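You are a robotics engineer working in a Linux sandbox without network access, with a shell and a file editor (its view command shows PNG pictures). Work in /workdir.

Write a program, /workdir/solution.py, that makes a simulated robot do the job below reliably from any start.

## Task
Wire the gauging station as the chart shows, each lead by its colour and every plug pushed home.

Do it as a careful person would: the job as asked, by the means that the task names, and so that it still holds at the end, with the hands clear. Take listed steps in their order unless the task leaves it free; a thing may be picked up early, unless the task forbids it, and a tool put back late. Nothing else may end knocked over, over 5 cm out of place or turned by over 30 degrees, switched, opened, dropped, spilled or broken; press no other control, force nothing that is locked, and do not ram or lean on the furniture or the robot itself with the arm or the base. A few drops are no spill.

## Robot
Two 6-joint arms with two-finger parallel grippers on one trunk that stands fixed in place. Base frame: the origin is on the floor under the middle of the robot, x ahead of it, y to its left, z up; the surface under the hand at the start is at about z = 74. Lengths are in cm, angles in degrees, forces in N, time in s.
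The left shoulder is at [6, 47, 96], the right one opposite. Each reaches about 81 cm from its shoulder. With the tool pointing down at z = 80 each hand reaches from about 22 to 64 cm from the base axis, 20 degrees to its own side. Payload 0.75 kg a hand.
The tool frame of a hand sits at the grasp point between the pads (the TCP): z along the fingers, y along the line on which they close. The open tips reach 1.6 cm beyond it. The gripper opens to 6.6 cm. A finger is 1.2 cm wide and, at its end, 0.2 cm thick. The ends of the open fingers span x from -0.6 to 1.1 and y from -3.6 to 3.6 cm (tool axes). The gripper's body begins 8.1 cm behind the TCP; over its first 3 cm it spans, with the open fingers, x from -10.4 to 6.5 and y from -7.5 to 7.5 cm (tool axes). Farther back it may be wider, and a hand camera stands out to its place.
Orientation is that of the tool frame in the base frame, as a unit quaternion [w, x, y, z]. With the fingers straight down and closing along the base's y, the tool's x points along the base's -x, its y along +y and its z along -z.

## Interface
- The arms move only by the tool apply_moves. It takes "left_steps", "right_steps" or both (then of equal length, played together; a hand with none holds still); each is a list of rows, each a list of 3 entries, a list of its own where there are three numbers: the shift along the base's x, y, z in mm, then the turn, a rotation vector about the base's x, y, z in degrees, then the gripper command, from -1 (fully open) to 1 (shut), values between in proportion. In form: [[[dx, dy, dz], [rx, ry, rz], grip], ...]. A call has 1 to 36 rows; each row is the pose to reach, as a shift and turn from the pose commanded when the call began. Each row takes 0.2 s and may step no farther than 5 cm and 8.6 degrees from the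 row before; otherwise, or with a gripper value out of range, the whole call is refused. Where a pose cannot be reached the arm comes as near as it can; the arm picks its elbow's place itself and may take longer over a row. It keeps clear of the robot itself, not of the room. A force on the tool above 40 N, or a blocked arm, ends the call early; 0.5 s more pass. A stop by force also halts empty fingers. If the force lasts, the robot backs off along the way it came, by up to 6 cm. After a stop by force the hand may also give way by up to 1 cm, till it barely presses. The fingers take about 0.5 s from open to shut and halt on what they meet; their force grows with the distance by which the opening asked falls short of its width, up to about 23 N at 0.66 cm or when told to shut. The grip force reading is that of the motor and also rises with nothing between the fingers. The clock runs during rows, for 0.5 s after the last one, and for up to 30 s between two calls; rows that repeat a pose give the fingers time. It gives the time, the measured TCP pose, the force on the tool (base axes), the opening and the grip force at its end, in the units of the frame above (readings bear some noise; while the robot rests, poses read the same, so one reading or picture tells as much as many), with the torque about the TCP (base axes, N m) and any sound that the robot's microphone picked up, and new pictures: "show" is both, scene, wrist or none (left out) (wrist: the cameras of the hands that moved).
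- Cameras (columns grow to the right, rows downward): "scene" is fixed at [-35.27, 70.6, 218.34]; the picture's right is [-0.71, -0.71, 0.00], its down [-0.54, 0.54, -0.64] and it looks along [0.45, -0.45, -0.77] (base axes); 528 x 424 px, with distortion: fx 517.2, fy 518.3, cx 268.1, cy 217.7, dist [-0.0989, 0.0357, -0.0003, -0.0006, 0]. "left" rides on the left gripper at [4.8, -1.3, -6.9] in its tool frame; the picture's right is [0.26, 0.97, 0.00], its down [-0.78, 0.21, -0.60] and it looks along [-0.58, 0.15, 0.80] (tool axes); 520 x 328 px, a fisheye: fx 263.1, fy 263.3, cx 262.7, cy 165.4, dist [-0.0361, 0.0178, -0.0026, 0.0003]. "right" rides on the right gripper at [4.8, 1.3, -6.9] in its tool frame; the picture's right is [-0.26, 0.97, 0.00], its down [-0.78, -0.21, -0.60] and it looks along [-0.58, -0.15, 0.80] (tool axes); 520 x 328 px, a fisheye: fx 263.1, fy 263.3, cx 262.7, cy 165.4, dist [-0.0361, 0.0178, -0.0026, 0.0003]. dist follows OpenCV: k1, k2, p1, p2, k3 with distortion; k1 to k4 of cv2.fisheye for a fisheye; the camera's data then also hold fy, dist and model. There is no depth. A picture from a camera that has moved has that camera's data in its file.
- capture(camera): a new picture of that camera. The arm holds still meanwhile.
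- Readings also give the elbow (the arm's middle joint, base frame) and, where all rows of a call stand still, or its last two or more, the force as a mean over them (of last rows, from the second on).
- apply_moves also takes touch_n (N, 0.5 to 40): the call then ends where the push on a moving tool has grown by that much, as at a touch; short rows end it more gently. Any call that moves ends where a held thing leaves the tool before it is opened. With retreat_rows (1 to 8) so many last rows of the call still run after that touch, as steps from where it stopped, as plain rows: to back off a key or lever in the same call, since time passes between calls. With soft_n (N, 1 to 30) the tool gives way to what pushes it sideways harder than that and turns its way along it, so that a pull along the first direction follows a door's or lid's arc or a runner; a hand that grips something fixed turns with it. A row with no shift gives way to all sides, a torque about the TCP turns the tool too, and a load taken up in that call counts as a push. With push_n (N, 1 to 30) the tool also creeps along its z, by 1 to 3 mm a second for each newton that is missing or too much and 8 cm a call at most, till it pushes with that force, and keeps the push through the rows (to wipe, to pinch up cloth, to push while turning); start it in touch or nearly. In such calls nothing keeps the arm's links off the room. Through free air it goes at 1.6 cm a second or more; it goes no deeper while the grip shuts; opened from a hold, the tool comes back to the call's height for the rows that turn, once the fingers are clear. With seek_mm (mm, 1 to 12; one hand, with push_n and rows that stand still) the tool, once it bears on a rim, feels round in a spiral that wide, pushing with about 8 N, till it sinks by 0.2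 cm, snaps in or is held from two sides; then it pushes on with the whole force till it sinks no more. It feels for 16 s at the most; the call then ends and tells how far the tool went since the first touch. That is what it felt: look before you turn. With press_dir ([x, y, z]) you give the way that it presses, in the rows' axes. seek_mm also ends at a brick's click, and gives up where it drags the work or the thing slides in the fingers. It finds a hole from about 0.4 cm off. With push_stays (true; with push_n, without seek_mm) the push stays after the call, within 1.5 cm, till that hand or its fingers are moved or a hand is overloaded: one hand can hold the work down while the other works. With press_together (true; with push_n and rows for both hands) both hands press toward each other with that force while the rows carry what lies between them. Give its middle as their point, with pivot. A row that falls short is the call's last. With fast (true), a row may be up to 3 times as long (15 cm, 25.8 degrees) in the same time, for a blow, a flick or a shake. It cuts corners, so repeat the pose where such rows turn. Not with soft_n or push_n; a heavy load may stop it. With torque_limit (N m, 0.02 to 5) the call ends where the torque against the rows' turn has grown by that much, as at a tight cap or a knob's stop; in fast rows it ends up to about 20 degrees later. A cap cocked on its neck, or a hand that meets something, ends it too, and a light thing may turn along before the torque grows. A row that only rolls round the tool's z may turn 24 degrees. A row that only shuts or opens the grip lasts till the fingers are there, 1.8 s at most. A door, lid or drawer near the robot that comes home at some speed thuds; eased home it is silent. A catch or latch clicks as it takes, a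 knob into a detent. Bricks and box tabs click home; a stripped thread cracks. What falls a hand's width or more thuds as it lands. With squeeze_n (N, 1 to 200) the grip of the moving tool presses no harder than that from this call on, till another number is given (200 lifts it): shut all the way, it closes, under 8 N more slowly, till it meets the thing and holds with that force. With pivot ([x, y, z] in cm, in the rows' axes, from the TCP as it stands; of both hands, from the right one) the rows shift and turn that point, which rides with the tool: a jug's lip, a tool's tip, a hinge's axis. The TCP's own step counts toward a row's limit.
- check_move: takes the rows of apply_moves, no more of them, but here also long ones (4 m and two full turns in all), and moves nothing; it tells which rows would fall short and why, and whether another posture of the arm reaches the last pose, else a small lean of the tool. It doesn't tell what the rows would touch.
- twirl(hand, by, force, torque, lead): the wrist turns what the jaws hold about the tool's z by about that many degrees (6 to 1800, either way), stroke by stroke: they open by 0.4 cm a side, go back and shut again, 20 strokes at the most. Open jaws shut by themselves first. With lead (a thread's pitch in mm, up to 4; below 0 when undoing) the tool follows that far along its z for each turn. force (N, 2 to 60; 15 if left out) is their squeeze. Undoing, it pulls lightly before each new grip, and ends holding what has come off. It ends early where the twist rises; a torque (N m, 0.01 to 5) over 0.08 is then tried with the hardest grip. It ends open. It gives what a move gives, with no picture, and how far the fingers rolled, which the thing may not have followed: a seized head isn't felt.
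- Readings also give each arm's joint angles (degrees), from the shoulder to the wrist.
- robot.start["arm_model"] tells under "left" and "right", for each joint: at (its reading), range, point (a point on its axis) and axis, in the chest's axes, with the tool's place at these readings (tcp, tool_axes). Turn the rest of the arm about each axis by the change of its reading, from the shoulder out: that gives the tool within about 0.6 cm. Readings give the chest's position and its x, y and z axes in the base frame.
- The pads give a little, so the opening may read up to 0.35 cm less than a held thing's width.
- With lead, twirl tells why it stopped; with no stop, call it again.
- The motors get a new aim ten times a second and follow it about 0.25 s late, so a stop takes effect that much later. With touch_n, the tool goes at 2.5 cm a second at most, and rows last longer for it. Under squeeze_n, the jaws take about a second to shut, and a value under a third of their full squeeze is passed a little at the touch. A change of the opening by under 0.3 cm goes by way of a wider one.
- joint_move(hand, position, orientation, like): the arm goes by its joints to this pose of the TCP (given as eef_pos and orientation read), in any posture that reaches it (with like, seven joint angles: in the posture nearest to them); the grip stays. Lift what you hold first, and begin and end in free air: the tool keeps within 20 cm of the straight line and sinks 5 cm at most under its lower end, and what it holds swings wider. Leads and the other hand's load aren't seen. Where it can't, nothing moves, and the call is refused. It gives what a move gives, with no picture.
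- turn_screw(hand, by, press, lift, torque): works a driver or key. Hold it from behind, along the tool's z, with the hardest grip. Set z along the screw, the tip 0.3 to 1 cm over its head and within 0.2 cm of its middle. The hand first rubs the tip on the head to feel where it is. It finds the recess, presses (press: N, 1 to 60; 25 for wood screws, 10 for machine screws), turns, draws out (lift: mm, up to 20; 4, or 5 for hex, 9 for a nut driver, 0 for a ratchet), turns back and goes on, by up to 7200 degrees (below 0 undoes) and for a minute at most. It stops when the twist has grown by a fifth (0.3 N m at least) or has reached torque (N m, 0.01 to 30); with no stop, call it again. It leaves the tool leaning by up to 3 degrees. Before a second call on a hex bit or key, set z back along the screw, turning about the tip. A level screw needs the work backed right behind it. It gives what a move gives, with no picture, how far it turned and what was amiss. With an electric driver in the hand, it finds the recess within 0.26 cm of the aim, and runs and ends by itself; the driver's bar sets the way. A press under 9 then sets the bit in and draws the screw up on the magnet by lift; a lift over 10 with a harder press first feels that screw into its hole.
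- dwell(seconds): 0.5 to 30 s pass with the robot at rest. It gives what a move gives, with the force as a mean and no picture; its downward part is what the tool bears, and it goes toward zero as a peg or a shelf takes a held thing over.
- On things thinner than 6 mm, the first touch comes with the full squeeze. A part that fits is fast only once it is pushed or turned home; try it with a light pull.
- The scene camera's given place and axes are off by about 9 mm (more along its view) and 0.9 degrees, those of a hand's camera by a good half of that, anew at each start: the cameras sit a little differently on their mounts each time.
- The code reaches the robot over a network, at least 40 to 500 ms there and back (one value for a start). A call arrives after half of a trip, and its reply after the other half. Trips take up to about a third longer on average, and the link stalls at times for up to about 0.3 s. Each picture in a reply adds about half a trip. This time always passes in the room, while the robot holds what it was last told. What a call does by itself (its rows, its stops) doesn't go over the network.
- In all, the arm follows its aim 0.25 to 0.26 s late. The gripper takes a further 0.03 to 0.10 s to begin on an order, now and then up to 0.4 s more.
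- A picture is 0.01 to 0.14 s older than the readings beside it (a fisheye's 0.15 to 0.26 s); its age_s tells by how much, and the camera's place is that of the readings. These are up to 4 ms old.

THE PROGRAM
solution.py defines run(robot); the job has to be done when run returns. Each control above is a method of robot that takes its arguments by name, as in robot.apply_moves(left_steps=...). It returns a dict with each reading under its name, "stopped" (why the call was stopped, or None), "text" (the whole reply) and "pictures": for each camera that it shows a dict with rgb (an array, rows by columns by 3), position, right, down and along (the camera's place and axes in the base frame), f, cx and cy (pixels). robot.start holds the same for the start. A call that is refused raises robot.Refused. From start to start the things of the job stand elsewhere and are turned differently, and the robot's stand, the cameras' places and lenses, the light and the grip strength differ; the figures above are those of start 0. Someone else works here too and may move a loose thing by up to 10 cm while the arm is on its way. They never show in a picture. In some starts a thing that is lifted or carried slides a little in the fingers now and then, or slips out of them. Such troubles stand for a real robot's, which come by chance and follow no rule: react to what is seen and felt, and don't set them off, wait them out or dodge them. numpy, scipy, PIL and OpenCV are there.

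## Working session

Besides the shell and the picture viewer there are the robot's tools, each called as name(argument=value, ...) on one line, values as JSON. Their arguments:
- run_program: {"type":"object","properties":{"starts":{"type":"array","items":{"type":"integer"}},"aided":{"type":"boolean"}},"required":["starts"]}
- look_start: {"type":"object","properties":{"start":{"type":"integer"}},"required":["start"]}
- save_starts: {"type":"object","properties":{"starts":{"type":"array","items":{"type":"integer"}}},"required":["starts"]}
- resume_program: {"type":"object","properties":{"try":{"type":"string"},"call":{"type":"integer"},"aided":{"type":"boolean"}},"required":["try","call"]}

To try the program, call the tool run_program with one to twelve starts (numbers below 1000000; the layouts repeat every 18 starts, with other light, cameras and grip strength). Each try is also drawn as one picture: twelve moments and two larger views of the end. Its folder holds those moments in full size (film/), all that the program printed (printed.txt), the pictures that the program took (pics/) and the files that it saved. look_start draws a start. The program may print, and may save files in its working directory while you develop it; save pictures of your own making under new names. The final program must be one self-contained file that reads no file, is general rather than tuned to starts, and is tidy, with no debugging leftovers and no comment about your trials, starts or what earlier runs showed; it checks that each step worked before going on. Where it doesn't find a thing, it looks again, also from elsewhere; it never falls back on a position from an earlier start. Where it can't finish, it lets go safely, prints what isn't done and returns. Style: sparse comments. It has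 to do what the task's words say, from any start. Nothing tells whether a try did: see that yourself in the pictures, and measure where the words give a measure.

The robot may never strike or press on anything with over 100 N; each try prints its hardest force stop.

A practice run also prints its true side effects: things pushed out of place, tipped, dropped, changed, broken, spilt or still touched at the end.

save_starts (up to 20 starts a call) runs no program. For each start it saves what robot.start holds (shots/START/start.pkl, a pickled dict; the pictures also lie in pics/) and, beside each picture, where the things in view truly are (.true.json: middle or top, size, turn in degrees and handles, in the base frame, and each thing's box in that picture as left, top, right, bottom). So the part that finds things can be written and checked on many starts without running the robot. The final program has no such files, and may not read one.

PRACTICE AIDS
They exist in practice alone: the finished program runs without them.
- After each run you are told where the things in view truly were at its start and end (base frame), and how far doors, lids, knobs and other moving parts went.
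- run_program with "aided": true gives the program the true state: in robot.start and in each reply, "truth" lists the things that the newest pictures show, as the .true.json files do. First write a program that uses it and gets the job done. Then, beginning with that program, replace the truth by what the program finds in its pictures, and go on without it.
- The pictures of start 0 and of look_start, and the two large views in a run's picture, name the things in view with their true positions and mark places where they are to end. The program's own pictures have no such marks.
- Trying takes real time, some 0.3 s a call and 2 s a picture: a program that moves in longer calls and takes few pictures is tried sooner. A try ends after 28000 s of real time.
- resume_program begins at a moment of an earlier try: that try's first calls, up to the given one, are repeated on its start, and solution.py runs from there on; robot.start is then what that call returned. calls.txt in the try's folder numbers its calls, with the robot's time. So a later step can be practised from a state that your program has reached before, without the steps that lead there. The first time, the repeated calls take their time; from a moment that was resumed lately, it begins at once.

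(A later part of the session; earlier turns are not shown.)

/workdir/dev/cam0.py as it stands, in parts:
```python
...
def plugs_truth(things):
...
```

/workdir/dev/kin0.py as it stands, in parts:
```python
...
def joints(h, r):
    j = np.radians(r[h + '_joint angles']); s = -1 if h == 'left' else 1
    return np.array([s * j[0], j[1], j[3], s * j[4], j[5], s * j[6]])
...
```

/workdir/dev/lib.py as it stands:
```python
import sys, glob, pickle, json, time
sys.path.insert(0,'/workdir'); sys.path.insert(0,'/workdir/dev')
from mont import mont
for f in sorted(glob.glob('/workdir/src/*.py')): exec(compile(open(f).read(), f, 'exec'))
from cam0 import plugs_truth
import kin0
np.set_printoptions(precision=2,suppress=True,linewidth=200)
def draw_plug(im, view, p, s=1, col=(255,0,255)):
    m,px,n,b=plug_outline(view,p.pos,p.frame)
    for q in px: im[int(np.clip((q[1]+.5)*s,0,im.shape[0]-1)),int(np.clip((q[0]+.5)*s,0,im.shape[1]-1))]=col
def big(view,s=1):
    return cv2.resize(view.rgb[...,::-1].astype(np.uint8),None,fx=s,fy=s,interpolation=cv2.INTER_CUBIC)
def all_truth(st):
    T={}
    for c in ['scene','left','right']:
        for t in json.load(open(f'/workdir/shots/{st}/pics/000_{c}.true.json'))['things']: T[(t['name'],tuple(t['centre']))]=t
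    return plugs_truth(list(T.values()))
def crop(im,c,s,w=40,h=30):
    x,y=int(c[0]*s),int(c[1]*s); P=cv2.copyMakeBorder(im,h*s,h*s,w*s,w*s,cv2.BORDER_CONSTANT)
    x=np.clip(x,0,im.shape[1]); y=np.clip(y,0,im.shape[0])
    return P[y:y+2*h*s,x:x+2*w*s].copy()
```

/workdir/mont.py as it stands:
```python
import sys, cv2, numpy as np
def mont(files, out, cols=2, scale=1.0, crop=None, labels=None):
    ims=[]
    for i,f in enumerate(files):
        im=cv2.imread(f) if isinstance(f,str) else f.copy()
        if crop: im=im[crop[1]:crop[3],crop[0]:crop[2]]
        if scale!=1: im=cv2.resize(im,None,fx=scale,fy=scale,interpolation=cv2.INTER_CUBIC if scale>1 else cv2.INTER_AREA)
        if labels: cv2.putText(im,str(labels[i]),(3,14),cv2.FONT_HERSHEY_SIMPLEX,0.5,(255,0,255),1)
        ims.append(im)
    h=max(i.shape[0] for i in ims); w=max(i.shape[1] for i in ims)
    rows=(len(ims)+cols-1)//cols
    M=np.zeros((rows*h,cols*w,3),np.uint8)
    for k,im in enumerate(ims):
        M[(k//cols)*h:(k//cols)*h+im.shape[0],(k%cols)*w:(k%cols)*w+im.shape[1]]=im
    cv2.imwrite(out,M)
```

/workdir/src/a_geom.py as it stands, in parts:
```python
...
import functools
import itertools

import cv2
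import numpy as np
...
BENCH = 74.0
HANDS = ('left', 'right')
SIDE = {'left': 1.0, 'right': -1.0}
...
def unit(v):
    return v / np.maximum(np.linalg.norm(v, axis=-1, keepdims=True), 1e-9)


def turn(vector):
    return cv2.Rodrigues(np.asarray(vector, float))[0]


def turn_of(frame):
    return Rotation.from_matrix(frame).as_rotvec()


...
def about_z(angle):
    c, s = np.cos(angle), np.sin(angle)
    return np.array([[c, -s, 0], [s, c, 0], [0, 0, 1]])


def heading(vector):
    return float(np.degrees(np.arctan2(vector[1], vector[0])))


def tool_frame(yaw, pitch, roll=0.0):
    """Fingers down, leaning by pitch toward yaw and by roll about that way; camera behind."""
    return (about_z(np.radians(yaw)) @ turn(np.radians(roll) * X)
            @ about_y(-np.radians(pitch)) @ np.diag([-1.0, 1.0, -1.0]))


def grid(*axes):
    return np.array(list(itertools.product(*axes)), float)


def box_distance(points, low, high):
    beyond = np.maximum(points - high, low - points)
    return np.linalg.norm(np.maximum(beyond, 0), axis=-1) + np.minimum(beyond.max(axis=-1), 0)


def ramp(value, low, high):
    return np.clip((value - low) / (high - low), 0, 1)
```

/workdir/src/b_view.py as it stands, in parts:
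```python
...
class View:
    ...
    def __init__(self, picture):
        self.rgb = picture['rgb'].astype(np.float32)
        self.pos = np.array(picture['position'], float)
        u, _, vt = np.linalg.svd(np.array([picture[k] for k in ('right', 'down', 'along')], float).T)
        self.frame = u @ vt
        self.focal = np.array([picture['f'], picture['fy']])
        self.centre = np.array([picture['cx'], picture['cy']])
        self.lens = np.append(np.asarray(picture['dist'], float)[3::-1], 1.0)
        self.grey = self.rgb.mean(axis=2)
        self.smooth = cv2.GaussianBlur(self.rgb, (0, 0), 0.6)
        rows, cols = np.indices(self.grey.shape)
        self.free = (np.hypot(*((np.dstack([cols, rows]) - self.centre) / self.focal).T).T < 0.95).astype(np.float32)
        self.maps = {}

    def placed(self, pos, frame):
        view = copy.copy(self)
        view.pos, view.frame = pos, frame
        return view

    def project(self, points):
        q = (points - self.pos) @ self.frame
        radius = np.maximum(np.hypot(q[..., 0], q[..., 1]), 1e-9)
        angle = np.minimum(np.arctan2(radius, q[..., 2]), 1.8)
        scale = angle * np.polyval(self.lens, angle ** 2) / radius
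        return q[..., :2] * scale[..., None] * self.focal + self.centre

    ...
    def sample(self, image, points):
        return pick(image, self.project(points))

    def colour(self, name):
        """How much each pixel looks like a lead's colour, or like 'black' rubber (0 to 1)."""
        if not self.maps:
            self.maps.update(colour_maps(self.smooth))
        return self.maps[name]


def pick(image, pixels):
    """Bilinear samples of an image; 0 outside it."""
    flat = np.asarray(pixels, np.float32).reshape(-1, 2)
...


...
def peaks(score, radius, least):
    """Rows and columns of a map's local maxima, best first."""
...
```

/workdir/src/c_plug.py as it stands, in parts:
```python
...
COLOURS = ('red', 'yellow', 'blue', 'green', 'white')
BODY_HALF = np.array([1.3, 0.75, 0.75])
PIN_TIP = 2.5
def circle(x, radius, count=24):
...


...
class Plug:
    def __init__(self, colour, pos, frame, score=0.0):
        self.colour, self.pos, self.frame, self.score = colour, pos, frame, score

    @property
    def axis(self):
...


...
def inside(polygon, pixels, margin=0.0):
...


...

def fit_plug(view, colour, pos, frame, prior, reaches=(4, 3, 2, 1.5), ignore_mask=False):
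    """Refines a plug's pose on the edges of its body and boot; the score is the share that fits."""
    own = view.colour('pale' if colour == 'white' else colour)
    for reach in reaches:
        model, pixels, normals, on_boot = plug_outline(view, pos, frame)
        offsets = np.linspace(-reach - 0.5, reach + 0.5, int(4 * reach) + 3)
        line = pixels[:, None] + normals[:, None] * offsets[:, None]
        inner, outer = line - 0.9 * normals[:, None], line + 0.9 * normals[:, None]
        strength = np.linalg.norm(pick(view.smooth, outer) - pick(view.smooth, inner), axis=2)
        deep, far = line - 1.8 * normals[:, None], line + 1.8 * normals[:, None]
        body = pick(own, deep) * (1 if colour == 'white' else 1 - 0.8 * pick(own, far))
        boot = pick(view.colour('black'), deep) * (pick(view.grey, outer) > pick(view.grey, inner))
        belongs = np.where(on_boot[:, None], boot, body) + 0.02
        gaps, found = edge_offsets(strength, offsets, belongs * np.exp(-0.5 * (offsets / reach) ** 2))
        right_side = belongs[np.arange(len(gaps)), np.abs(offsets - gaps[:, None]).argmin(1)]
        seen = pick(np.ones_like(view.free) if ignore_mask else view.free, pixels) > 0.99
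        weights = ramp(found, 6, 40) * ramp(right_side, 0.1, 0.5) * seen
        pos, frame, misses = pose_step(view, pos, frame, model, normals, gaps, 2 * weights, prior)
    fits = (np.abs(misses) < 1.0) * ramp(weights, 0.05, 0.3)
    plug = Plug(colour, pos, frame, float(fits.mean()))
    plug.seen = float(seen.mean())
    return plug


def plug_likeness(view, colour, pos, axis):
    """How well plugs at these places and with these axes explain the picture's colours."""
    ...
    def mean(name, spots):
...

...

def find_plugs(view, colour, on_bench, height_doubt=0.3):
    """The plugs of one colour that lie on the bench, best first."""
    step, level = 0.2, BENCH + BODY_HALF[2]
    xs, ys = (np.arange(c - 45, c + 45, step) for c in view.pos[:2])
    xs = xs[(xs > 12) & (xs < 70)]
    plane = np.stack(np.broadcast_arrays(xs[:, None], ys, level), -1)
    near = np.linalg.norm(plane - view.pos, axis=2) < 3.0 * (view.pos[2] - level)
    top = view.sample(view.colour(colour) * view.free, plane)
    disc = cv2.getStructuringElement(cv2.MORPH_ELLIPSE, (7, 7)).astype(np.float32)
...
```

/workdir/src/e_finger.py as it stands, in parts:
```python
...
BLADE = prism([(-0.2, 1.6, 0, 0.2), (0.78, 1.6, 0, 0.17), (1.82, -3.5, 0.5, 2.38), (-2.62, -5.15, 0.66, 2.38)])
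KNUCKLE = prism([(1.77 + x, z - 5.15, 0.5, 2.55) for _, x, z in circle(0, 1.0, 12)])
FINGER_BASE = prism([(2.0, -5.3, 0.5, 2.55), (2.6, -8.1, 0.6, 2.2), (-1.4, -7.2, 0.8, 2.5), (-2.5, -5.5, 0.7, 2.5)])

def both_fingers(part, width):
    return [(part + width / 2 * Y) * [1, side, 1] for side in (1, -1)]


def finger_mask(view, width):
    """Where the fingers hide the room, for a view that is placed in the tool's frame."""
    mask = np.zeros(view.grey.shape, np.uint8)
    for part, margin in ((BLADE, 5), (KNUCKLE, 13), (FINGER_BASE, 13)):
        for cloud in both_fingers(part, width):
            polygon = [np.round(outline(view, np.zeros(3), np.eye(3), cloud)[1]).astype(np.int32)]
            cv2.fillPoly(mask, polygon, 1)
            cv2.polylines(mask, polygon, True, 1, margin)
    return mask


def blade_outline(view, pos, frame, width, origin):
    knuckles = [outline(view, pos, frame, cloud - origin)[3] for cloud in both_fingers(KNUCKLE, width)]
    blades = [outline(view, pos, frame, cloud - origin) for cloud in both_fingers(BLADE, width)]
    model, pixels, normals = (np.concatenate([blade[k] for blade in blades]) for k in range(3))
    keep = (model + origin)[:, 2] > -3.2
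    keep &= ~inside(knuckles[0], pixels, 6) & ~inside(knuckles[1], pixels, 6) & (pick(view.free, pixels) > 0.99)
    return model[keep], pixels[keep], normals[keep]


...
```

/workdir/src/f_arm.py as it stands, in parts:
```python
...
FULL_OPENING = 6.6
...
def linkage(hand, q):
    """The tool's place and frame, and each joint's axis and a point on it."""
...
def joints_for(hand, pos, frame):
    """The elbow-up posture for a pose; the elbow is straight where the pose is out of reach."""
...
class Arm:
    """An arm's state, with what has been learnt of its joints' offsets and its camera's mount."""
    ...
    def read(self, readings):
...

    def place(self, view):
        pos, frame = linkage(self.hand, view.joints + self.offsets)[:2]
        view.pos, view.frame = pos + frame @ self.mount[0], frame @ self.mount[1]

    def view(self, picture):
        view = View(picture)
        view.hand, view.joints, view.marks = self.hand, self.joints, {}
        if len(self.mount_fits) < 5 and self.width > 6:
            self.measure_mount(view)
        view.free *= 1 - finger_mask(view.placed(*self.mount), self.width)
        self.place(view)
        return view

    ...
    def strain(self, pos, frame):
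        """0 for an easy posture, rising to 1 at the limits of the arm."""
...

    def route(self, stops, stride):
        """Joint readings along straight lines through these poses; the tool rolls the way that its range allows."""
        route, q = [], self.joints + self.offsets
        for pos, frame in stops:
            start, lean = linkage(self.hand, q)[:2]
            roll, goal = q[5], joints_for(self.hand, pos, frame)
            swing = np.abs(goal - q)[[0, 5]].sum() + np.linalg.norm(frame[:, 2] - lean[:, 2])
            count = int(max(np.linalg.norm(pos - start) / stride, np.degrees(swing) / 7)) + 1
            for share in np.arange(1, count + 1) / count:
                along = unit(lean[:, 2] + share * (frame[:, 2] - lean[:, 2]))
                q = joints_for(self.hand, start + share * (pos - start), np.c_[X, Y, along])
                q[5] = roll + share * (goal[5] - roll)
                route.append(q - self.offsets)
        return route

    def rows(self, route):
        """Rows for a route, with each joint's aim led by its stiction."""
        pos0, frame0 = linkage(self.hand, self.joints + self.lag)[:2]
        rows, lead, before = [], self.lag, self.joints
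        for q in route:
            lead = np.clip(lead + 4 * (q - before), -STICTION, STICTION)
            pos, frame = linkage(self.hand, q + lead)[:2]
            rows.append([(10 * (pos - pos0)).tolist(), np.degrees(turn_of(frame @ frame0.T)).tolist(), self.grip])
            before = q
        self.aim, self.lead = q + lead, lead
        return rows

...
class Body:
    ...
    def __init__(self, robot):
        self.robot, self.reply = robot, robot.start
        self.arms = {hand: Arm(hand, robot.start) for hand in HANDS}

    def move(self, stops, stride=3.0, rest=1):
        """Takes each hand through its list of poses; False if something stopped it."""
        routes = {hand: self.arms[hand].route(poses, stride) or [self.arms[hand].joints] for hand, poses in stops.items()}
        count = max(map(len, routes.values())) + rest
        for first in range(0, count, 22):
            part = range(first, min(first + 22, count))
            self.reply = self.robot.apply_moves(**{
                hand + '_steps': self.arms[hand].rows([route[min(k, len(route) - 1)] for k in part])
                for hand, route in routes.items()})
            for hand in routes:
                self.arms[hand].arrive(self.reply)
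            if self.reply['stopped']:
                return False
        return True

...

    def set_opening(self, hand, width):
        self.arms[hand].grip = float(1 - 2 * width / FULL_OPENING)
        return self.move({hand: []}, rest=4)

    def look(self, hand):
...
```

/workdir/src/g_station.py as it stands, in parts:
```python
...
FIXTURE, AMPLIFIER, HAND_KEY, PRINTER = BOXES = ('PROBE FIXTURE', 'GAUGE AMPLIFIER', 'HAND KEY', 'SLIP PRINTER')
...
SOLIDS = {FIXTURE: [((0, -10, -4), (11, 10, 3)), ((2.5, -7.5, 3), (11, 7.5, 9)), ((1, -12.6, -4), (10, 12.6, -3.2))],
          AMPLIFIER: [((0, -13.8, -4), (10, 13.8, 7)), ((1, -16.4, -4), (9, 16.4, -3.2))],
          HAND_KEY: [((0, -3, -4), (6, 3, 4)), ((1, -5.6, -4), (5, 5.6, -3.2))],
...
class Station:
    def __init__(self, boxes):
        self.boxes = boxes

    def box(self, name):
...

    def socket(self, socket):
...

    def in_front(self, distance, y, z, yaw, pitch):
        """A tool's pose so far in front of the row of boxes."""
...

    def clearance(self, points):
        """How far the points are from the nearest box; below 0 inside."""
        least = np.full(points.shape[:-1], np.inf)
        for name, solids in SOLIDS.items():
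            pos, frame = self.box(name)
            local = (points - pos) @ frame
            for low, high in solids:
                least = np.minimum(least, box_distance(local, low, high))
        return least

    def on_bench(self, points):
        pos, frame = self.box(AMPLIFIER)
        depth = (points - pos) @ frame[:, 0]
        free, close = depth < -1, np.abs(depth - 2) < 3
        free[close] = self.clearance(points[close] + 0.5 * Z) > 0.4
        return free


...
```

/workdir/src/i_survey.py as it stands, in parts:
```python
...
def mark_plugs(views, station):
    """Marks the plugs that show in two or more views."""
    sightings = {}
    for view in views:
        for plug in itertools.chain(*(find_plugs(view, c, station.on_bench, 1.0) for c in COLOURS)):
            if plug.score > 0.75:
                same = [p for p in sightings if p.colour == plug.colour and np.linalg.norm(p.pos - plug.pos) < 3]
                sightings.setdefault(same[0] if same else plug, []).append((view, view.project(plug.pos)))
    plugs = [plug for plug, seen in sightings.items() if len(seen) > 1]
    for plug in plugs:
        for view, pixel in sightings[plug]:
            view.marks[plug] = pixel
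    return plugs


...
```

```bash
cd /workdir; cat > dev/a22.py <<'E'
from lib import *
for f in ('runs/011_start3','runs/011_start5','runs/011_start9'):
    S,L=pickle.load(open(f+'/log.pkl','rb')); print(f)
    for n,kw,r in L:
        if n=='apply_moves': print(len(kw['left_steps']),*[np.degrees(kin0.joints(h,r)).round() for h in HANDS])
E
python3 dev/a22.py
```

```text
runs/011_start3
22 [ -57.    2.  136.   73.   38. -116.] [ 66.  17. 109. -54.  49. 102.]
4 [ -57.    3.  135.   73.   38. -116.] [ 68.  21. 107. -60.  50. 108.]
11 [ -72.   33.   87.   54.   57. -101.] [ 41. -10. 151. -84.  28. 116.]
14 [ -35.  -12.  151.   87.   24. -114.] [ 57.   7. 131. -72.  39. 115.]
runs/011_start5
20 [ -57.    2.  136.   73.   38. -115.] [ 68.  21. 108. -60.  50. 108.]
10 [ -72.   33.   87.   54.   57. -101.] [ 41. -10. 151. -86.  27. 117.]
22 [ -67.   31.   84.   24.   79. -132.] [ 23. -17. 150.   4.  17.   4.]
16 [ -66.   30.   85.   23.   77. -131.] [ 11. -15. 147.  32.  33. -68.]
22 [-52.   2. 124.  11.  40. -22.] [ 50.   1. 127. -19.  44.  35.]
22 [-36.  -8. 140. -20.  24.  34.] [ 65.  26.  92. -25.  76. 129.]
22 [-75.  -6. 119.  52.  48. -58.] [ 77. -25. 129. -57.  59.  87.]
11 [-84.   3. 103.  60.  64. -96.] [ 78. -25. 130. -59.  59.  90.]
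19 [-61.   1.  85.   6.  91. -65.] [ 50. -15. 102.  -5.  91.  51.]
runs/011_start9
22 [ -57.    1.  136.   72.   38. -115.] [ 66.  16. 110. -53.  49. 102.]
4 [ -57.    3.  136.   74.   38. -117.] [ 68.  21. 107. -60.  50. 108.]
11 [ -72.   34.   86.   53.   57. -101.] [ 42. -11. 151. -84.  28. 116.]
22 [ -54.   39.   69.   23.   85. -117.] [ 18.  -7. 141.  15.  14.   2.]
17 [ -54.   39.   69.   22.   84. -116.] [  8.   1. 130.  35.  34. -72.]
22 [-37.  15. 107.   2.  47.  -8.] [ 40.  13. 110. -13.  46.  32.]
20 [-23.   7. 121. -28.  35.  51.] [ 54.  35.  76. -22.  78. 116.]
22 [-55.  -1. 112.  38.  35. -43.] [ 59. -13. 119. -54.  51.  83.]
9 [-63.   2. 102.  50.  45. -71.] [ 60. -13. 120. -56.  52.  85.]
20 [-46.  12.  70.   1.  98. -47.] [37. -2. 88.  0. 90. 38.]
```

```bash
cd /workdir; python3 - <<'E'
s=open('src/f_arm.py').read()
a=s.index("    def route("); b=s.index("    def rows(")
s=s[:a]+'''    def route(self, stops, stride):
        """Joint readings along straight lines through these poses; the tool rolls the way that its range allows."""
        route = [self.joints + self.offsets]
        for pos, frame in stops:
            start, first = linkage(self.hand, route[-1])[:2]
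            normal = np.cross(first[:, 2], frame[:, 2])
            tilt = unit(normal) * np.arctan2(np.linalg.norm(normal), first[:, 2] @ frame[:, 2])
            short = turn_of((turn(tilt) @ first).T @ frame)[2]
            legs = []
            for roll in (short, short - np.copysign(2 * np.pi, short)):
                swing = np.degrees(np.hypot(roll, np.linalg.norm(tilt)))
                shares = np.linspace(0, 1, int(max(np.linalg.norm(pos - start) / stride, swing / 7)) + 2)
                legs.append([joints_for(self.hand, start + s * (pos - start), turn(s * tilt) @ first @ about_z(s * roll))
                             for s in shares])
            route += min(legs, key=lambda leg: np.abs(np.diff(leg, axis=0)[:, 5]).max() > 1.5 * np.pi)[1:]
        return [q - self.offsets for q in route[1:]]

'''+s[b:]
open('src/f_arm.py','w').write(s)
E
cat >> dev/lib.py <<'E'
def load_run(d):
    """arms (calibrated), station, list of views with .truth"""
    S,L=pickle.load(open(d+'/log.pkl','rb')); boxes,cal=pickle.load(open(d+'/cal.pkl','rb'))
    arms={h:Arm(h,S) for h in HANDS}
    for h,a in arms.items(): a.offsets,a.mount=cal[h]; a.mount_fits=[0]*9
    V=[]
    for k,(n,kw,r) in enumerate(L):
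        if n=='capture':
            h=kw['camera']; v=arms[h].view(r['pictures'][h]); v.truth=r.get('truth'); v.call=k+1; v.width=arms[h].width; v.tool=arms[h].pose; V.append(v)
        elif 'left_eef_pos' in r:
            for a in arms.values(): a.read(r)
    return arms,Station(boxes),V
E
cat > dev/a23.py <<'E'
from lib import *
import os
for d in sorted(glob.glob('runs/01[01]_*')):
    if not os.path.exists(d+'/cal.pkl'): continue
    st=int(d.split('start')[1]); arms,S,V=load_run(d)
    T={}
    for v in V:
        for t in v.truth: T[(t['name'],tuple(t['centre']))]=t
    T=plugs_truth(list(T.values())); errs=[];ang=[]; found=set(); false=[]; t0=time.time()
    for v in V[-2:]:
        for c in COLOURS:
            for p in find_plugs(v,c,S.on_bench):
                m=[(i,t) for i,t in enumerate(T) if t[0]==c and np.linalg.norm(t[1]-p.pos)<2]
                if m:
                    i,t=m[0]; errs.append(p.pos-t[1]); found.add(i)
                    if t[2] is not None: ang.append((heading(p.axis)-heading(t[2])+180)%360-180)
                    if p.score<0.75: false.append(('weak',c,round(p.score,2)))
                else: false.append((c,p.pos.round(),round(p.score,2),round(p.likeness,2)))
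    errs=np.array(errs)
    print(st,'mean',errs.mean(0),'sd',errs.std(0),'ang',np.abs(ang).max().round(),'missed',[(t[0],t[1][:2]) for i,t in enumerate(T) if i not in found],false,round(time.time()-t0,1))
E
python3 dev/a23.py
```

```text
12 mean [ 0.18 -0.03  0.02] sd [0.21 0.12 0.05] ang 9.0 missed [] [('weak', 'blue', 0.7), ('weak', 'blue', 0.63), ('white', array([54.,  8., 75.]), 0.61, 0.9)] 0.8
1 mean [-0.16  0.36  0.04] sd [0.2  0.12 0.06] ang 6.0 missed [] [('white', array([48., 58., 75.]), 0.53, 0.85)] 0.8
10 mean [-0.33  0.13  0.05] sd [0.06 0.08 0.07] ang 3.0 missed [('white', array([49.1, -4.7])), ('white', array([ 46.4, -45.5]))] [('weak', 'green', 0.57)] 0.7
11 mean [ 0.22 -0.07  0.04] sd [0.1  0.07 0.06] ang 8.0 missed [] [('weak', 'white', 0.71)] 0.8
13 mean [0.03 0.23 0.03] sd [0.08 0.13 0.05] ang 8.0 missed [] [('white', array([53., 57., 75.]), 0.58, 0.93), ('white', array([55., 57., 75.]), 0.64, 0.81), ('white', array([42., 57., 75.]), 0.53, 0.84), ('weak', 'blue', 0.63)] 0.8
15 mean [-0.38 -0.09 -0.04] sd [0.11 0.09 0.1 ] ang 7.0 missed [] [('weak', 'red', 0.72)] 0.7
16 mean [-0.14 -0.07  0.04] sd [0.15 0.11 0.05] ang 10.0 missed [('white', array([34.4, 16.9]))] [('red', array([49., 10., 75.]), 0.5, 1.1)] 0.8
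2 mean [-0.51 -0.1   0.02] sd [0.2  0.11 0.04] ang 4.0 missed [] [('weak', 'red', 0.66), ('weak', 'blue', 0.71)] 0.8
5 mean [-0.33  0.25  0.04] sd [0.16 0.1  0.07] ang 10.0 missed [('blue', array([ 22.2, -16.8]))] [] 0.7
6 mean [-0.38 -0.23  0.02] sd [0.07 0.09 0.04] ang 7.0 missed [] [] 0.7
9 mean [-0.32 -0.66  0.03] sd [0.23 0.21 0.06] ang 6.0 missed [('blue', array([35.6,  5.6])), ('green', array([33.7, -1. ]))] [('weak', 'white', 0.54), ('weak', 'blue', 0.66)] 0.7
```

```bash
cd /workdir; cat > dev/a24.py <<'E'
from lib import *
ims=[]
for d in ('runs/011_start10','runs/011_start16','runs/011_start9'):
    arms,S,V=load_run(d)
    for v in V[-2:]:
        im=big(v,1.5); im[cv2.resize(v.free,None,fx=1.5,fy=1.5)<0.5]//=2; ims.append(im[:330])
mont(ims,'v/a.png',2)
E
python3 dev/a24.py
```

```text
(no output)
```

View /workdir/v/a.png

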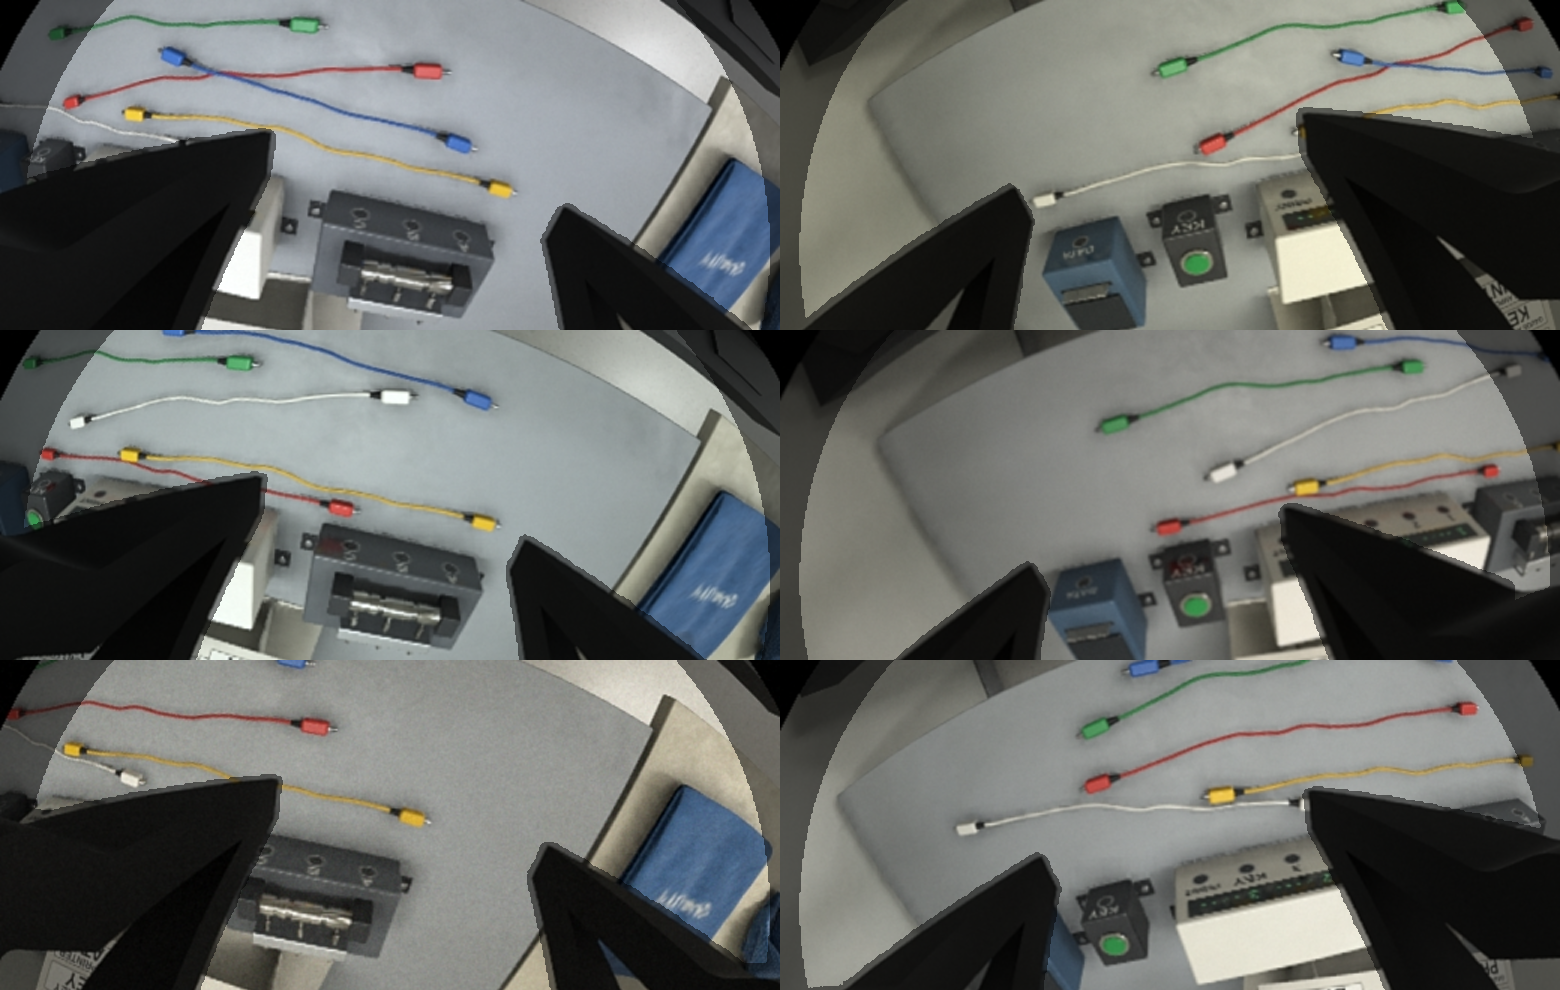

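```bash
cd /workdir; cat > dev/a24.py <<'E'
from lib import *
for d,k,P in (('runs/011_start10',-1,(46.4,-45.5)),('runs/011_start16',-2,(34.4,16.9))):
    arms,S,V=load_run(d); v=V[k]; step=.2; level=74.75
    xs, ys = (np.arange(c - 45, c + 45, step) for c in v.pos[:2]); xs = xs[(xs > 12) & (xs < 70)]
    plane = np.stack(np.broadcast_arrays(xs[:, None], ys, level), -1)
    top = v.sample(v.colour('white') * v.free, plane)
    disc = cv2.getStructuringElement(cv2.MORPH_ELLIPSE, (7, 7)).astype(np.float32)
    blobs = cv2.GaussianBlur(cv2.filter2D(top, -1, disc / disc.sum()), (0, 0), 1.5) * (S.on_bench(plane))
    pk=peaks(blobs.astype(np.float32),6,.45); print(len(pk),[(i,blobs[tuple(s)].round(2)) for i,s in enumerate(pk) if np.linalg.norm(plane[tuple(s)][:2]-P)<2])
E
python3 dev/a24.py
```

```text
20 [(14, np.float32(0.95))]
38 [(27, np.float32(0.88))]
```

```bash
cd /workdir; python3 - <<'E'
s=open('src/c_plug.py').read()
a=s.index("def find_plugs(")
s=s[:a]+'''def plug_at(view, colour, spot, height_doubt):
    """The plug that lies best near a spot, or None."""
    trials = grid(np.radians(np.arange(0, 360, 12)), np.arange(-0.9, 1, 0.3), np.arange(-0.9, 1, 0.3))
    axes = np.c_[np.cos(trials[:, 0]), np.sin(trials[:, 0]), np.zeros(len(trials))]
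    places = spot + np.c_[trials[:, 1:], np.zeros(len(trials))]
    likeness = plug_likeness(view, colour, places, axes)
    best = np.argmax(likeness)
    if likeness[best] < 0.7:
        return None
    pos, frame = places[best], about_z(trials[best, 0])
    reach = np.clip(90 / np.linalg.norm(pos - view.pos), 2, 7)
    prior = (pos, frame, (1, 1, height_doubt, 0.12, 0.06, 0.4))
    plug = fit_plug(view, colour, pos, frame, prior, (reach, 0.7 * reach, 2, 1.5, 1.5))
    plug.merit = plug.score + plug_likeness(view, colour, plug.pos[None], plug.axis[None])[0]
    return plug if plug.score > 0.45 and plug.merit > 1.5 else None


def find_plugs(view, colours, on_bench, height_doubt=0.3):
    """The plugs of these colours that lie on the bench, best first."""
    level = BENCH + BODY_HALF[2]
    xs, ys = np.arange(12, 70, 0.2), view.pos[1] + np.arange(-45, 45, 0.2)
    plane = np.stack(np.broadcast_arrays(xs[:, None], ys, level), -1)
    pixels = view.project(plane)
    allowed = (np.linalg.norm(plane - view.pos, axis=2) < 3.2 * (view.pos[2] - level)) & on_bench(plane)
    allowed &= cv2.dilate(pick(view.colour('black') * view.free, pixels), np.ones((25, 25), np.uint8)) > 0.3
    plugs = []
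    for colour in colours:
        top = pick(view.colour(colour) * view.free, pixels)
        blobs = (cv2.GaussianBlur(top, (0, 0), 2.3) - cv2.blur(top, (35, 35))) * allowed
        plugs += [plug_at(view, colour, plane[tuple(spot)], height_doubt) for spot in peaks(blobs, 6, 0.36)[:15]]
    plugs = sorted(filter(None, plugs), key=lambda p: -p.merit)
    return [p for k, p in enumerate(plugs) if all(np.linalg.norm(p.pos - q.pos) > 1.3 for q in plugs[:k])]
'''
open('src/c_plug.py','w').write(s)
s=open('src/g_station.py').read()
s=s.replace('''        depth = (points - pos) @ frame[:, 0]
        free, close = depth < -1, np.abs(depth - 2) < 3
        free[close] = self.clearance(points[close] + 0.5 * Z) > 0.4
        return free
''','''        local = (points - pos) @ frame
        free = (np.abs(local[..., 0] + 17) < 22) & (np.abs(local[..., 1] + 3) < 55)
        close = free & (local[..., 0] > -1)
        free[close] = self.clearance(points[close] + 0.5 * Z) > 0.4
        return free
''')
s=s.replace("((1, -16.4, -4), (9, 16.4, -3.2))],","((1, -16.4, -4), (9, 16.4, -3.2)),\n                      ((11, -35, -4), (40, 35, 33))],")
open('src/g_station.py','w').write(s)
s=open('src/i_survey.py').read()
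s=s.replace("for plug in itertools.chain(*(find_plugs(view, c, station.on_bench, 1.0) for c in COLOURS)):","for plug in find_plugs(view, COLOURS, station.on_bench, 1.0):")
open('src/i_survey.py','w').write(s)
s=open('dev/a23.py').read()
s=s.replace("for c in COLOURS:\n            for p in find_plugs(v,c,S.on_bench):","for p in find_plugs(v,COLOURS,S.on_bench):\n            for c in [p.colour]:").replace("p.likeness","p.merit").replace("if p.score<0.75: false.append(('weak',c,round(p.score,2)))","if p.merit<1.8: false.append(('weak',c,round(p.merit,2)))").replace("'mean',errs.mean(0),'sd',errs.std(0),","").replace("for v in V[-2:]","for v in V")
open('dev/a23.py','w').write(s)
E
python3 dev/a23.py | sed 's/np.float[0-9]*//g; s/array//g'
cat > dev/a25.py <<'E'
from lib import *
arms,S,V=load_run('runs/011_start10'); free={v.hand:v for v in V[-2:]}
P=grid(51.3-np.arange(1.5,31,1.5),-7+np.arange(-42,42,2.),[74.75]); wt=np.where(P[:,0]>29,1,0.4)*np.where(np.abs(P[:,1]+6)>36,0.4,1)
def cover(p):
    ok=np.zeros(len(P))
    for h in HANDS:
        d,y,z,yaw,pitch=p; pos,F=S.in_front(d,-5+SIDE[h]*y,z,SIDE[h]*yaw,pitch); a=arms[h]
        if a.strain(pos,F)>0.7: return 0
        v=free[h].placed(pos+F@a.given_mount[0],F@a.given_mount[1])
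        vis=np.min([v.sample(v.free,P+o) for o in grid((-1.3,1.3),(-2,2),(0,))],0)>0.99
        ok=np.maximum(ok,vis*(1-0.7*ramp(np.linalg.norm(P-v.pos,axis=1),42,62)))
    return ok@wt/wt.sum()
R=sorted([(cover(p),*p) for p in grid((16,20,24,28),(16,20,26,32),(100,106,112),(-90,-70,-50,-30,-15,0),(-10,0,10,20))],reverse=True)
print(np.array(R[:8])); print(cover((21,21,108,0,3)))
E
python3 dev/a25.py
```

```text
12 ang 177.0 missed [] [('white', ([51., 11., 75.]), 0.53, (1.57)), ('white', ([ 49., -25.,  75.]), 0.53, (1.69)), ('weak', 'yellow', (1.78)), ('weak', 'blue', (1.51)), ('weak', 'yellow', (1.61))] 2.7
1 ang 12.0 missed [] [('weak', 'white', (1.63)), ('white', ([ 48., -26.,  75.]), 0.46, (1.54)), ('white', ([ 54., -35.,  75.]), 0.51, (1.51)), ('weak', 'yellow', (1.71)), ('weak', 'blue', (1.76)), ('weak', 'white', (1.57))] 3.0
10 ang 170.0 missed [] [('white', ([56., 10., 75.]), 0.59, (1.51)), ('white', ([ 49., -13.,  75.]), 0.49, (1.53)), ('white', ([ 53., -36.,  75.]), 0.52, (1.5)), ('weak', 'white', (1.66)), ('red', ([36., 16., 75.]), 0.48, (1.69))] 2.5
11 ang 12.0 missed [] [('white', ([ 48., -30.,  75.]), 0.48, (1.52)), ('weak', 'yellow', (1.76)), ('weak', 'red', (1.61)), ('weak', 'white', (1.51)), ('white', ([ 56., -41.,  75.]), 0.46, (1.58))] 2.5
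13 ang 12.0 missed [] [('weak', 'white', (1.71)), ('white', ([ 59., -36.,  75.]), 0.6, (1.63)), ('weak', 'white', (1.6)), ('white', ([ 56., -34.,  75.]), 0.47, (1.55)), ('white', ([ 53., -32.,  75.]), 0.54, (1.59)), ('white', ([ 59., -24.,  75.]), 0.51, (1.63)), ('weak', 'white', (1.78)), ('white', ([ 59., -22.,  75.]), 0.74, (1.85))] 3.2
15 ang 6.0 missed [] [('weak', 'red', (1.77))] 2.1
16 ang 168.0 missed [] [('white', ([48., 18., 75.]), 0.7, (1.67)), ('weak', 'white', (1.6)), ('white', ([49., 10., 75.]), 0.5, (1.78)), ('white', ([ 49., -13.,  75.]), 0.6, (1.53)), ('white', ([ 54., -22.,  75.]), 0.64, (1.9)), ('white', ([ 55., -25.,  75.]), 0.72, (1.64))] 3.5
2 ang 8.0 missed [] [('white', ([ 53., -24.,  75.]), 0.46, (1.6)), ('weak', 'white', (1.71))] 2.6
5 ang 180.0 missed [] [('weak', 'yellow', (1.73)), ('weak', 'blue', (1.53)), ('weak', 'blue', (1.5))] 2.2
6 ang 170.0 missed [] [('weak', 'yellow', (1.6))] 2.0
9 ang 10.0 missed [('green', ([33.7, -1. ]))] [('weak', 'white', (1.74)), ('weak', 'blue', (1.63)), ('white', ([ 61., -36.,  75.]), 0.61, (1.73)), ('weak', 'white', (1.78))] 2.1
[[  0.9   16.    32.   100.   -90.   -10.  ]
 [  0.89  28.    16.   100.   -30.    20.  ]
 [  0.89  20.    32.   100.   -90.   -10.  ]
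 [  0.88  24.    26.   100.   -70.   -10.  ]
 [  0.88  20.    32.   100.   -90.     0.  ]
 [  0.88  20.    26.   106.   -90.   -10.  ]
 [  0.88  28.    20.   100.   -30.    20.  ]
 [  0.87  24.    20.   100.   -70.   -10.  ]]
0.7099901066581326
```

```bash
cd /workdir; python3 - <<'E'
s=open('src/e_finger.py').read()
s=s.replace('''def both_fingers(part, width):
    return [(part + width / 2 * Y) * [1, side, 1] for side in (1, -1)]
''','''def both_fingers(part, width, sides=(1, -1)):
    return [(part + width / 2 * Y) * [1, side, 1] for side in sides]
''')
s=s.replace("def finger_mask(view, width):","def finger_mask(view, width, sides=(1, -1)):").replace("        for cloud in both_fingers(part, width):\n            polygon","        for cloud in both_fingers(part, width, sides):\n            polygon")
open('src/e_finger.py','w').write(s)
s=open('src/c_plug.py').read()
s=s.replace(", reaches=(4, 3, 2, 1.5), ignore_mask=False):",", reaches):").replace("pick(np.ones_like(view.free) if ignore_mask else view.free, pixels)","pick(view.free, pixels)")
s=s.replace('''    plug = Plug(colour, pos, frame, float(fits.mean()))
    plug.seen = float(seen.mean())
    return plug
''','''    return Plug(colour, pos, frame, float(fits.mean()))
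''')
s=s.replace('''        self.colour, self.pos, self.frame, self.score = colour, pos, frame, score
''','''        self.colour, self.pos, self.frame = colour, pos, frame
        self.score = self.merit = score
''')
open('src/c_plug.py','w').write(s)
s=open('src/g_station.py').read()
s=s.replace("        self.boxes = boxes\n","        self.boxes, self.seated = boxes, {}\n")
s=s.replace('''        """How far the points are from the nearest box; below 0 inside."""''','''        """How far the points are from the nearest box or seated plug; below 0 inside."""''')
s=s.replace('''                least = np.minimum(least, box_distance(local, low, high))
''','''                least = np.minimum(least, box_distance(local, low, high))
        for pos, frame in map(self.socket, self.seated):
            least = np.minimum(least, box_distance((points - pos) @ frame, (-4.2, -0.8, -0.8), (0, 0.8, 0.8)))
''')
s=s.replace('''    def clearance(self''','''    def distance(self, points):
        """How far in front of the row."""
        pos, frame = self.box(AMPLIFIER)
        return (pos - points) @ frame[:, 0]

    def clearance(self''')
open('src/g_station.py','w').write(s)
s=open('src/f_arm.py').read()
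s=s.replace('''        self.arms = {hand: Arm(hand, robot.start) for hand in HANDS}
''','''        self.arms = {hand: Arm(hand, robot.start) for hand in HANDS}
        self.sounds = []
''')
s=s.replace("def move(self, stops, stride=3.0, rest=1):","def move(self, stops, stride=3.0, rest=1, **options):")
s=s.replace('''                for hand, route in routes.items()})
''','''                for hand, route in routes.items()}, **options)
            self.sounds += re.findall(r'^heard: (.*)', self.reply['text'], re.MULTILINE)
''')
s=s.replace('''    def set_opening(self, hand, width):
        self.arms[hand].grip = float(1 - 2 * width / FULL_OPENING)
        return self.move({hand: []}, rest=4)
''','''    def set_opening(self, hand, width):
        self.arms[hand].open_to(width)
        return self.move({hand: []}, rest=4)
''')
s=s.replace('''    def place(self, view):''','''    def open_to(self, width):
        self.grip = float(1 - 2 * width / FULL_OPENING)

    def place(self, view):''')
s=s.replace("        view.free *= 1 - finger_mask(view.placed(*self.mount), self.width)\n","        view.free = view.round * (1 - finger_mask(view.placed(*self.mount), self.width))\n")
open('src/f_arm.py','w').write(s)
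s=open('src/b_view.py').read()
s=s.replace("        self.free = (np.hypot(*((np.dstack([cols, rows]) - self.centre) / self.focal).T).T < 0.95).astype(np.float32)\n","        self.round = np.float32(np.linalg.norm((np.dstack([cols, rows]) - self.centre) / self.focal, axis=2) < 0.95)\n        self.free = self.round\n")
open('src/b_view.py','w').write(s)
s=open('src/a_geom.py').read()
s=s.replace("import itertools\n","import itertools\nimport re\n")
open('src/a_geom.py','w').write(s)
E
cat > src/j_plan.py <<'E'
# Choosing a grip

PAD = np.array([0.3, 0.0, 1.2])
HOME = -1.05
CARRY_HEIGHT, TRAVEL_HEIGHT = BENCH + 7.3, BENCH + 16.5
LEAST_ROOM = 0.45


@functools.lru_cache(None)
def hand_points(width):
    """Points over the gripper and the wrist, in the tool's frame."""
    blade = np.concatenate([np.linspace(BLADE[a], BLADE[b], 7) for a, b in ((1, 6), (0, 7), (0, 3), (5, 6), (6, 7))])
    rail = grid(np.linspace(-3, 3, 5), np.linspace(-7.6, 7.6, 13), (-7.2, -8.7, -10.2))
    bracket = grid(np.linspace(-11.2, -4, 6), np.linspace(-2.6, 2.6, 4), (-9.3, -13.5))
    camera = grid((4.5, 6.8), np.linspace(-3.4, 3.4, 5), (-6.3, -8.5, -11))
    wrist = np.concatenate([circle(z, 4.5, 12)[:, ::-1] for z in (-12, -15, -18, -21, -24)])
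    return np.concatenate([*both_fingers(np.r_[blade, KNUCKLE, FINGER_BASE], width), rail, bracket, camera, wrist])


def room_at(station, pos, frame, width):
    points = pos + hand_points(width) @ frame.T
    return station.clearance(points[station.distance(points) < 7]).min(initial=2.5)


def pose_cost(arm, station, poses, width):
    """How awkward these tool poses are; infinite where one is out of reach or too near a box."""
    strain = max(arm.strain(*pose) for pose in poses)
    room = min(room_at(station, *pose, width) for pose in poses) if strain < 1 else 0
    return 2 * strain ** 2 + 2 * max(1.3 - room, 0) ** 2 if room > LEAST_ROOM else np.inf


class Grip:
    """A way to take a plug: the tool leans back along it by pitch and sideways by roll."""

    def __init__(self, hand, pitch, roll, backward=False):
        self.hand, self.pitch, self.roll, self.backward = hand, pitch, roll, backward
        self.opening, self.tip_height, self.shift = 2.7, 0.25, -0.15

    def pose(self, plug, raised=0.0):
        yaw = heading(plug.axis) + 180 * self.backward
        frame = tool_frame(yaw, self.pitch, self.roll)
        up = -tool_frame(yaw, 0, self.roll)[:, 2]
        lowest = ((grid((-0.2, 0.78), (-0.9, 0.9), (1.6,)) - PAD) @ frame[2]).min()
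        rise = (self.tip_height - BODY_HALF[2] - lowest) / up[2]
        return plug.pos + self.shift * plug.axis + (rise + raised) * up - frame @ PAD, frame

    def hover(self, plug):
        pos, frame = self.pose(plug, 2.0)
        return pos - 2.6 * frame[:, 2], frame

    def held(self, plug):
        """The plug as it should lie in the shut fingers, in the tool's frame."""
        pos, frame = self.pose(plug)
        lying = tool_frame(180 * self.backward, self.pitch).T
        return Plug(plug.colour, (plug.pos - pos) @ frame * [1, 0, 1], lying)

    def cost(self, arm, station, plug):
        poses = [self.pose(plug), self.pose(plug, 2.0), self.hover(plug)]
        return 0.6 * (self.roll / 20) ** 2 + pose_cost(arm, station, poses, self.opening)


def holding(held, pos, frame):
    """The tool's pose that puts a held plug at this pose."""
    tool = frame @ held.frame.T
    return pos - tool @ held.pos, tool


def facing(held, socket_pose, roll, gap, aside=(0, 0)):
    """The tool's pose that leaves this gap between a held plug's pin and a socket."""
    pos, frame = socket_pose
    return holding(held, pos + frame @ np.r_[-PIN_TIP - gap, aside], frame @ turn(np.radians(roll) * X))


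def best_insertion(arm, station, held, socket):
    """The cost and the roll about the pin of the easiest way into a socket."""
    def cost(roll):
        poses = [facing(held, station.socket(socket), roll, gap) for gap in (HOME, 4)]
        overdriven = arm.strain(*facing(held, station.socket(socket), roll, HOME - 0.8))
        return 0.5 * (roll / 20) ** 2 + pose_cost(arm, station, poses, 2.4) if overdriven < 1 else np.inf

    return min((cost(roll), roll) for roll in range(-24, 25, 6))


def short_turn(arm, first, second):
    """Whether the wrist can go from one pose to another by the smaller turn."""
    poses = [(first[0] + s * (second[0] - first[0]), turn(s * turn_of(second[1] @ first[1].T)) @ first[1])
             for s in np.linspace(0, 1, 5)]
    return np.abs(np.diff([joints_for(arm.hand, *pose)[5] for pose in poses])).max() < np.pi


def best_plan(arms, station, plug, socket):
    """The cost and the grip of the easiest way to bring a plug straight into a socket."""
    plans = [(np.inf, None)]
    for (hand, arm), pitch in itertools.product(arms.items(), range(16, 41, 4)):
        grips = [Grip(hand, pitch, roll) for roll in range(-28, 29, 7)]
        cost, grip = min(((grip.cost(arm, station, plug), grip) for grip in grips), key=lambda pair: pair[0])
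        if np.isfinite(cost):
            held = grip.held(plug)
            more, roll = best_insertion(arm, station, held, socket)
            if short_turn(arm, grip.pose(plug), facing(held, station.socket(socket), roll, 4)):
                plans.append((cost + more + 0.5 * ((pitch - 24) / 12) ** 2, grip))
    return min(plans, key=lambda pair: pair[0])


E
cat > dev/a26.py <<'E'
from lib import *
import os
W={'red':[(FIXTURE,'A'),(AMPLIFIER,'2')],'yellow':[(FIXTURE,'B'),(AMPLIFIER,'3')],'blue':[(FIXTURE,'C'),(AMPLIFIER,'1')],'green':[(AMPLIFIER,'KEY'),(HAND_KEY,'KEY')],'white':[(AMPLIFIER,'PRINT'),(PRINTER,'DATA')]}
for d in sorted(glob.glob('runs/01[01]_*')):
    if not os.path.exists(d+'/cal.pkl'): continue
    st=int(d.split('start')[1]); arms,S,V=load_run(d); T={}
    for v in V:
        for t in v.truth: T[(t['name'],tuple(t['centre']))]=t
    T=plugs_truth(list(T.values())); out=[]; t0=time.time()
    for c in COLOURS:
        for t,sock in zip(sorted([t for t in T if t[0]==c],key=lambda t:-t[1][1]),W[c]):
            p=Plug(c,t[1],about_z(np.radians(heading(t[2])))); cost,g=best_plan(arms,S,p,sock)
            out.append(f"{c[0]}{sock[1][0]} "+(f"{g.hand[0]}{g.pitch}/{g.roll} {cost:.1f}" if g else f"NONE d{S.distance(p.pos):.1f} y{p.pos[1]:.0f} h{heading(p.axis):.0f}"))
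    print(st,round(S.boxes[AMPLIFIER][0]),' | '.join(out),round(time.time()-t0,1))
E
python3 dev/a26.py
```

```text
12 52 rA l20/-21 2.1 | r2 r20/14 1.4 | yB l24/0 0.2 | y3 r20/21 1.0 | bC l24/0 0.3 | b1 r28/0 1.4 | gK r24/7 0.3 | gK r20/0 0.4 | wP r28/-14 1.2 | wD r20/0 0.7 1.2
1 51 rA l20/-21 1.7 | r2 r20/7 0.8 | yB l24/0 0.3 | y3 r20/14 0.8 | bC l20/7 0.5 | b1 r28/0 1.4 | gK r24/0 0.2 | gK r20/0 0.3 | wP r24/-21 1.2 | wD r20/0 0.7 1.2
10 51 rA l20/7 0.4 | r2 r24/14 0.9 | yB l24/-7 0.4 | y3 r20/21 2.0 | bC l24/0 0.2 | b1 l28/14 1.1 | gK r24/-7 0.4 | gK r20/0 0.4 | wP NONE d2.2 y-5 h85 | wD r20/14 1.6 1.3
11 52 rA l20/0 0.6 | r2 r20/14 0.8 | yB l24/0 0.2 | y3 r24/0 0.2 | bC l20/0 0.4 | b1 r24/-7 0.7 | gK r24/0 0.2 | gK r20/7 0.5 | wP r20/-28 1.9 | wD r20/0 0.8 1.2
13 56 rA l20/0 0.3 | r2 r24/7 1.7 | yB l24/-14 0.5 | y3 NONE d2.8 y-18 h-88 | bC l20/0 0.2 | b1 r32/0 2.5 | gK r24/-7 0.6 | gK r20/14 0.6 | wP r28/-21 2.0 | wD r20/0 0.5 1.2
15 51 rA l20/0 0.4 | r2 r24/0 0.6 | yB l20/7 0.4 | y3 r20/21 1.5 | bC l24/0 0.2 | b1 l28/7 0.8 | gK r20/0 0.2 | gK r24/0 0.4 | wP NONE d2.7 y8 h80 | wD r20/0 0.8 1.2
16 51 rA l20/-21 1.8 | r2 r20/21 2.8 | yB l20/-7 0.6 | y3 r24/28 4.1 | bC l24/0 0.2 | b1 l28/0 0.6 | gK r20/0 0.2 | gK r24/0 0.4 | wP r32/-21 2.7 | wD r20/7 0.8 1.2
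2 51 rA l20/0 0.4 | r2 r24/7 0.6 | yB l20/-21 2.5 | y3 r16/28 5.5 | bC l24/7 0.3 | b1 l28/0 0.5 | gK r24/7 0.3 | gK r24/0 0.4 | wP r20/-28 1.8 | wD r20/0 0.8 1.2
5 46 rA l20/7 0.7 | r2 r20/7 0.4 | yB l20/-14 1.3 | y3 NONE d4.3 y-20 h-90 | bC l20/7 0.5 | b1 r24/-14 1.2 | gK r24/0 0.3 | gK r24/0 0.4 | wP r24/-7 0.4 | wD r20/14 1.1 1.3
6 51 rA l20/0 0.4 | r2 r24/-7 0.6 | yB l24/0 0.3 | y3 r24/21 1.3 | bC l20/0 0.2 | b1 r28/0 1.2 | gK r24/0 0.2 | gK r24/7 0.5 | wP r40/-21 3.6 | wD r20/0 0.8 1.1
9 56 rA l20/-14 1.1 | r2 r24/0 0.3 | yB l20/-7 0.5 | y3 r24/14 0.6 | bC l20/-7 1.4 | b1 r24/0 0.6 | gK r24/0 0.3 | gK r20/0 0.6 | wP r20/-21 2.1 | wD r20/0 0.7 1.2
```

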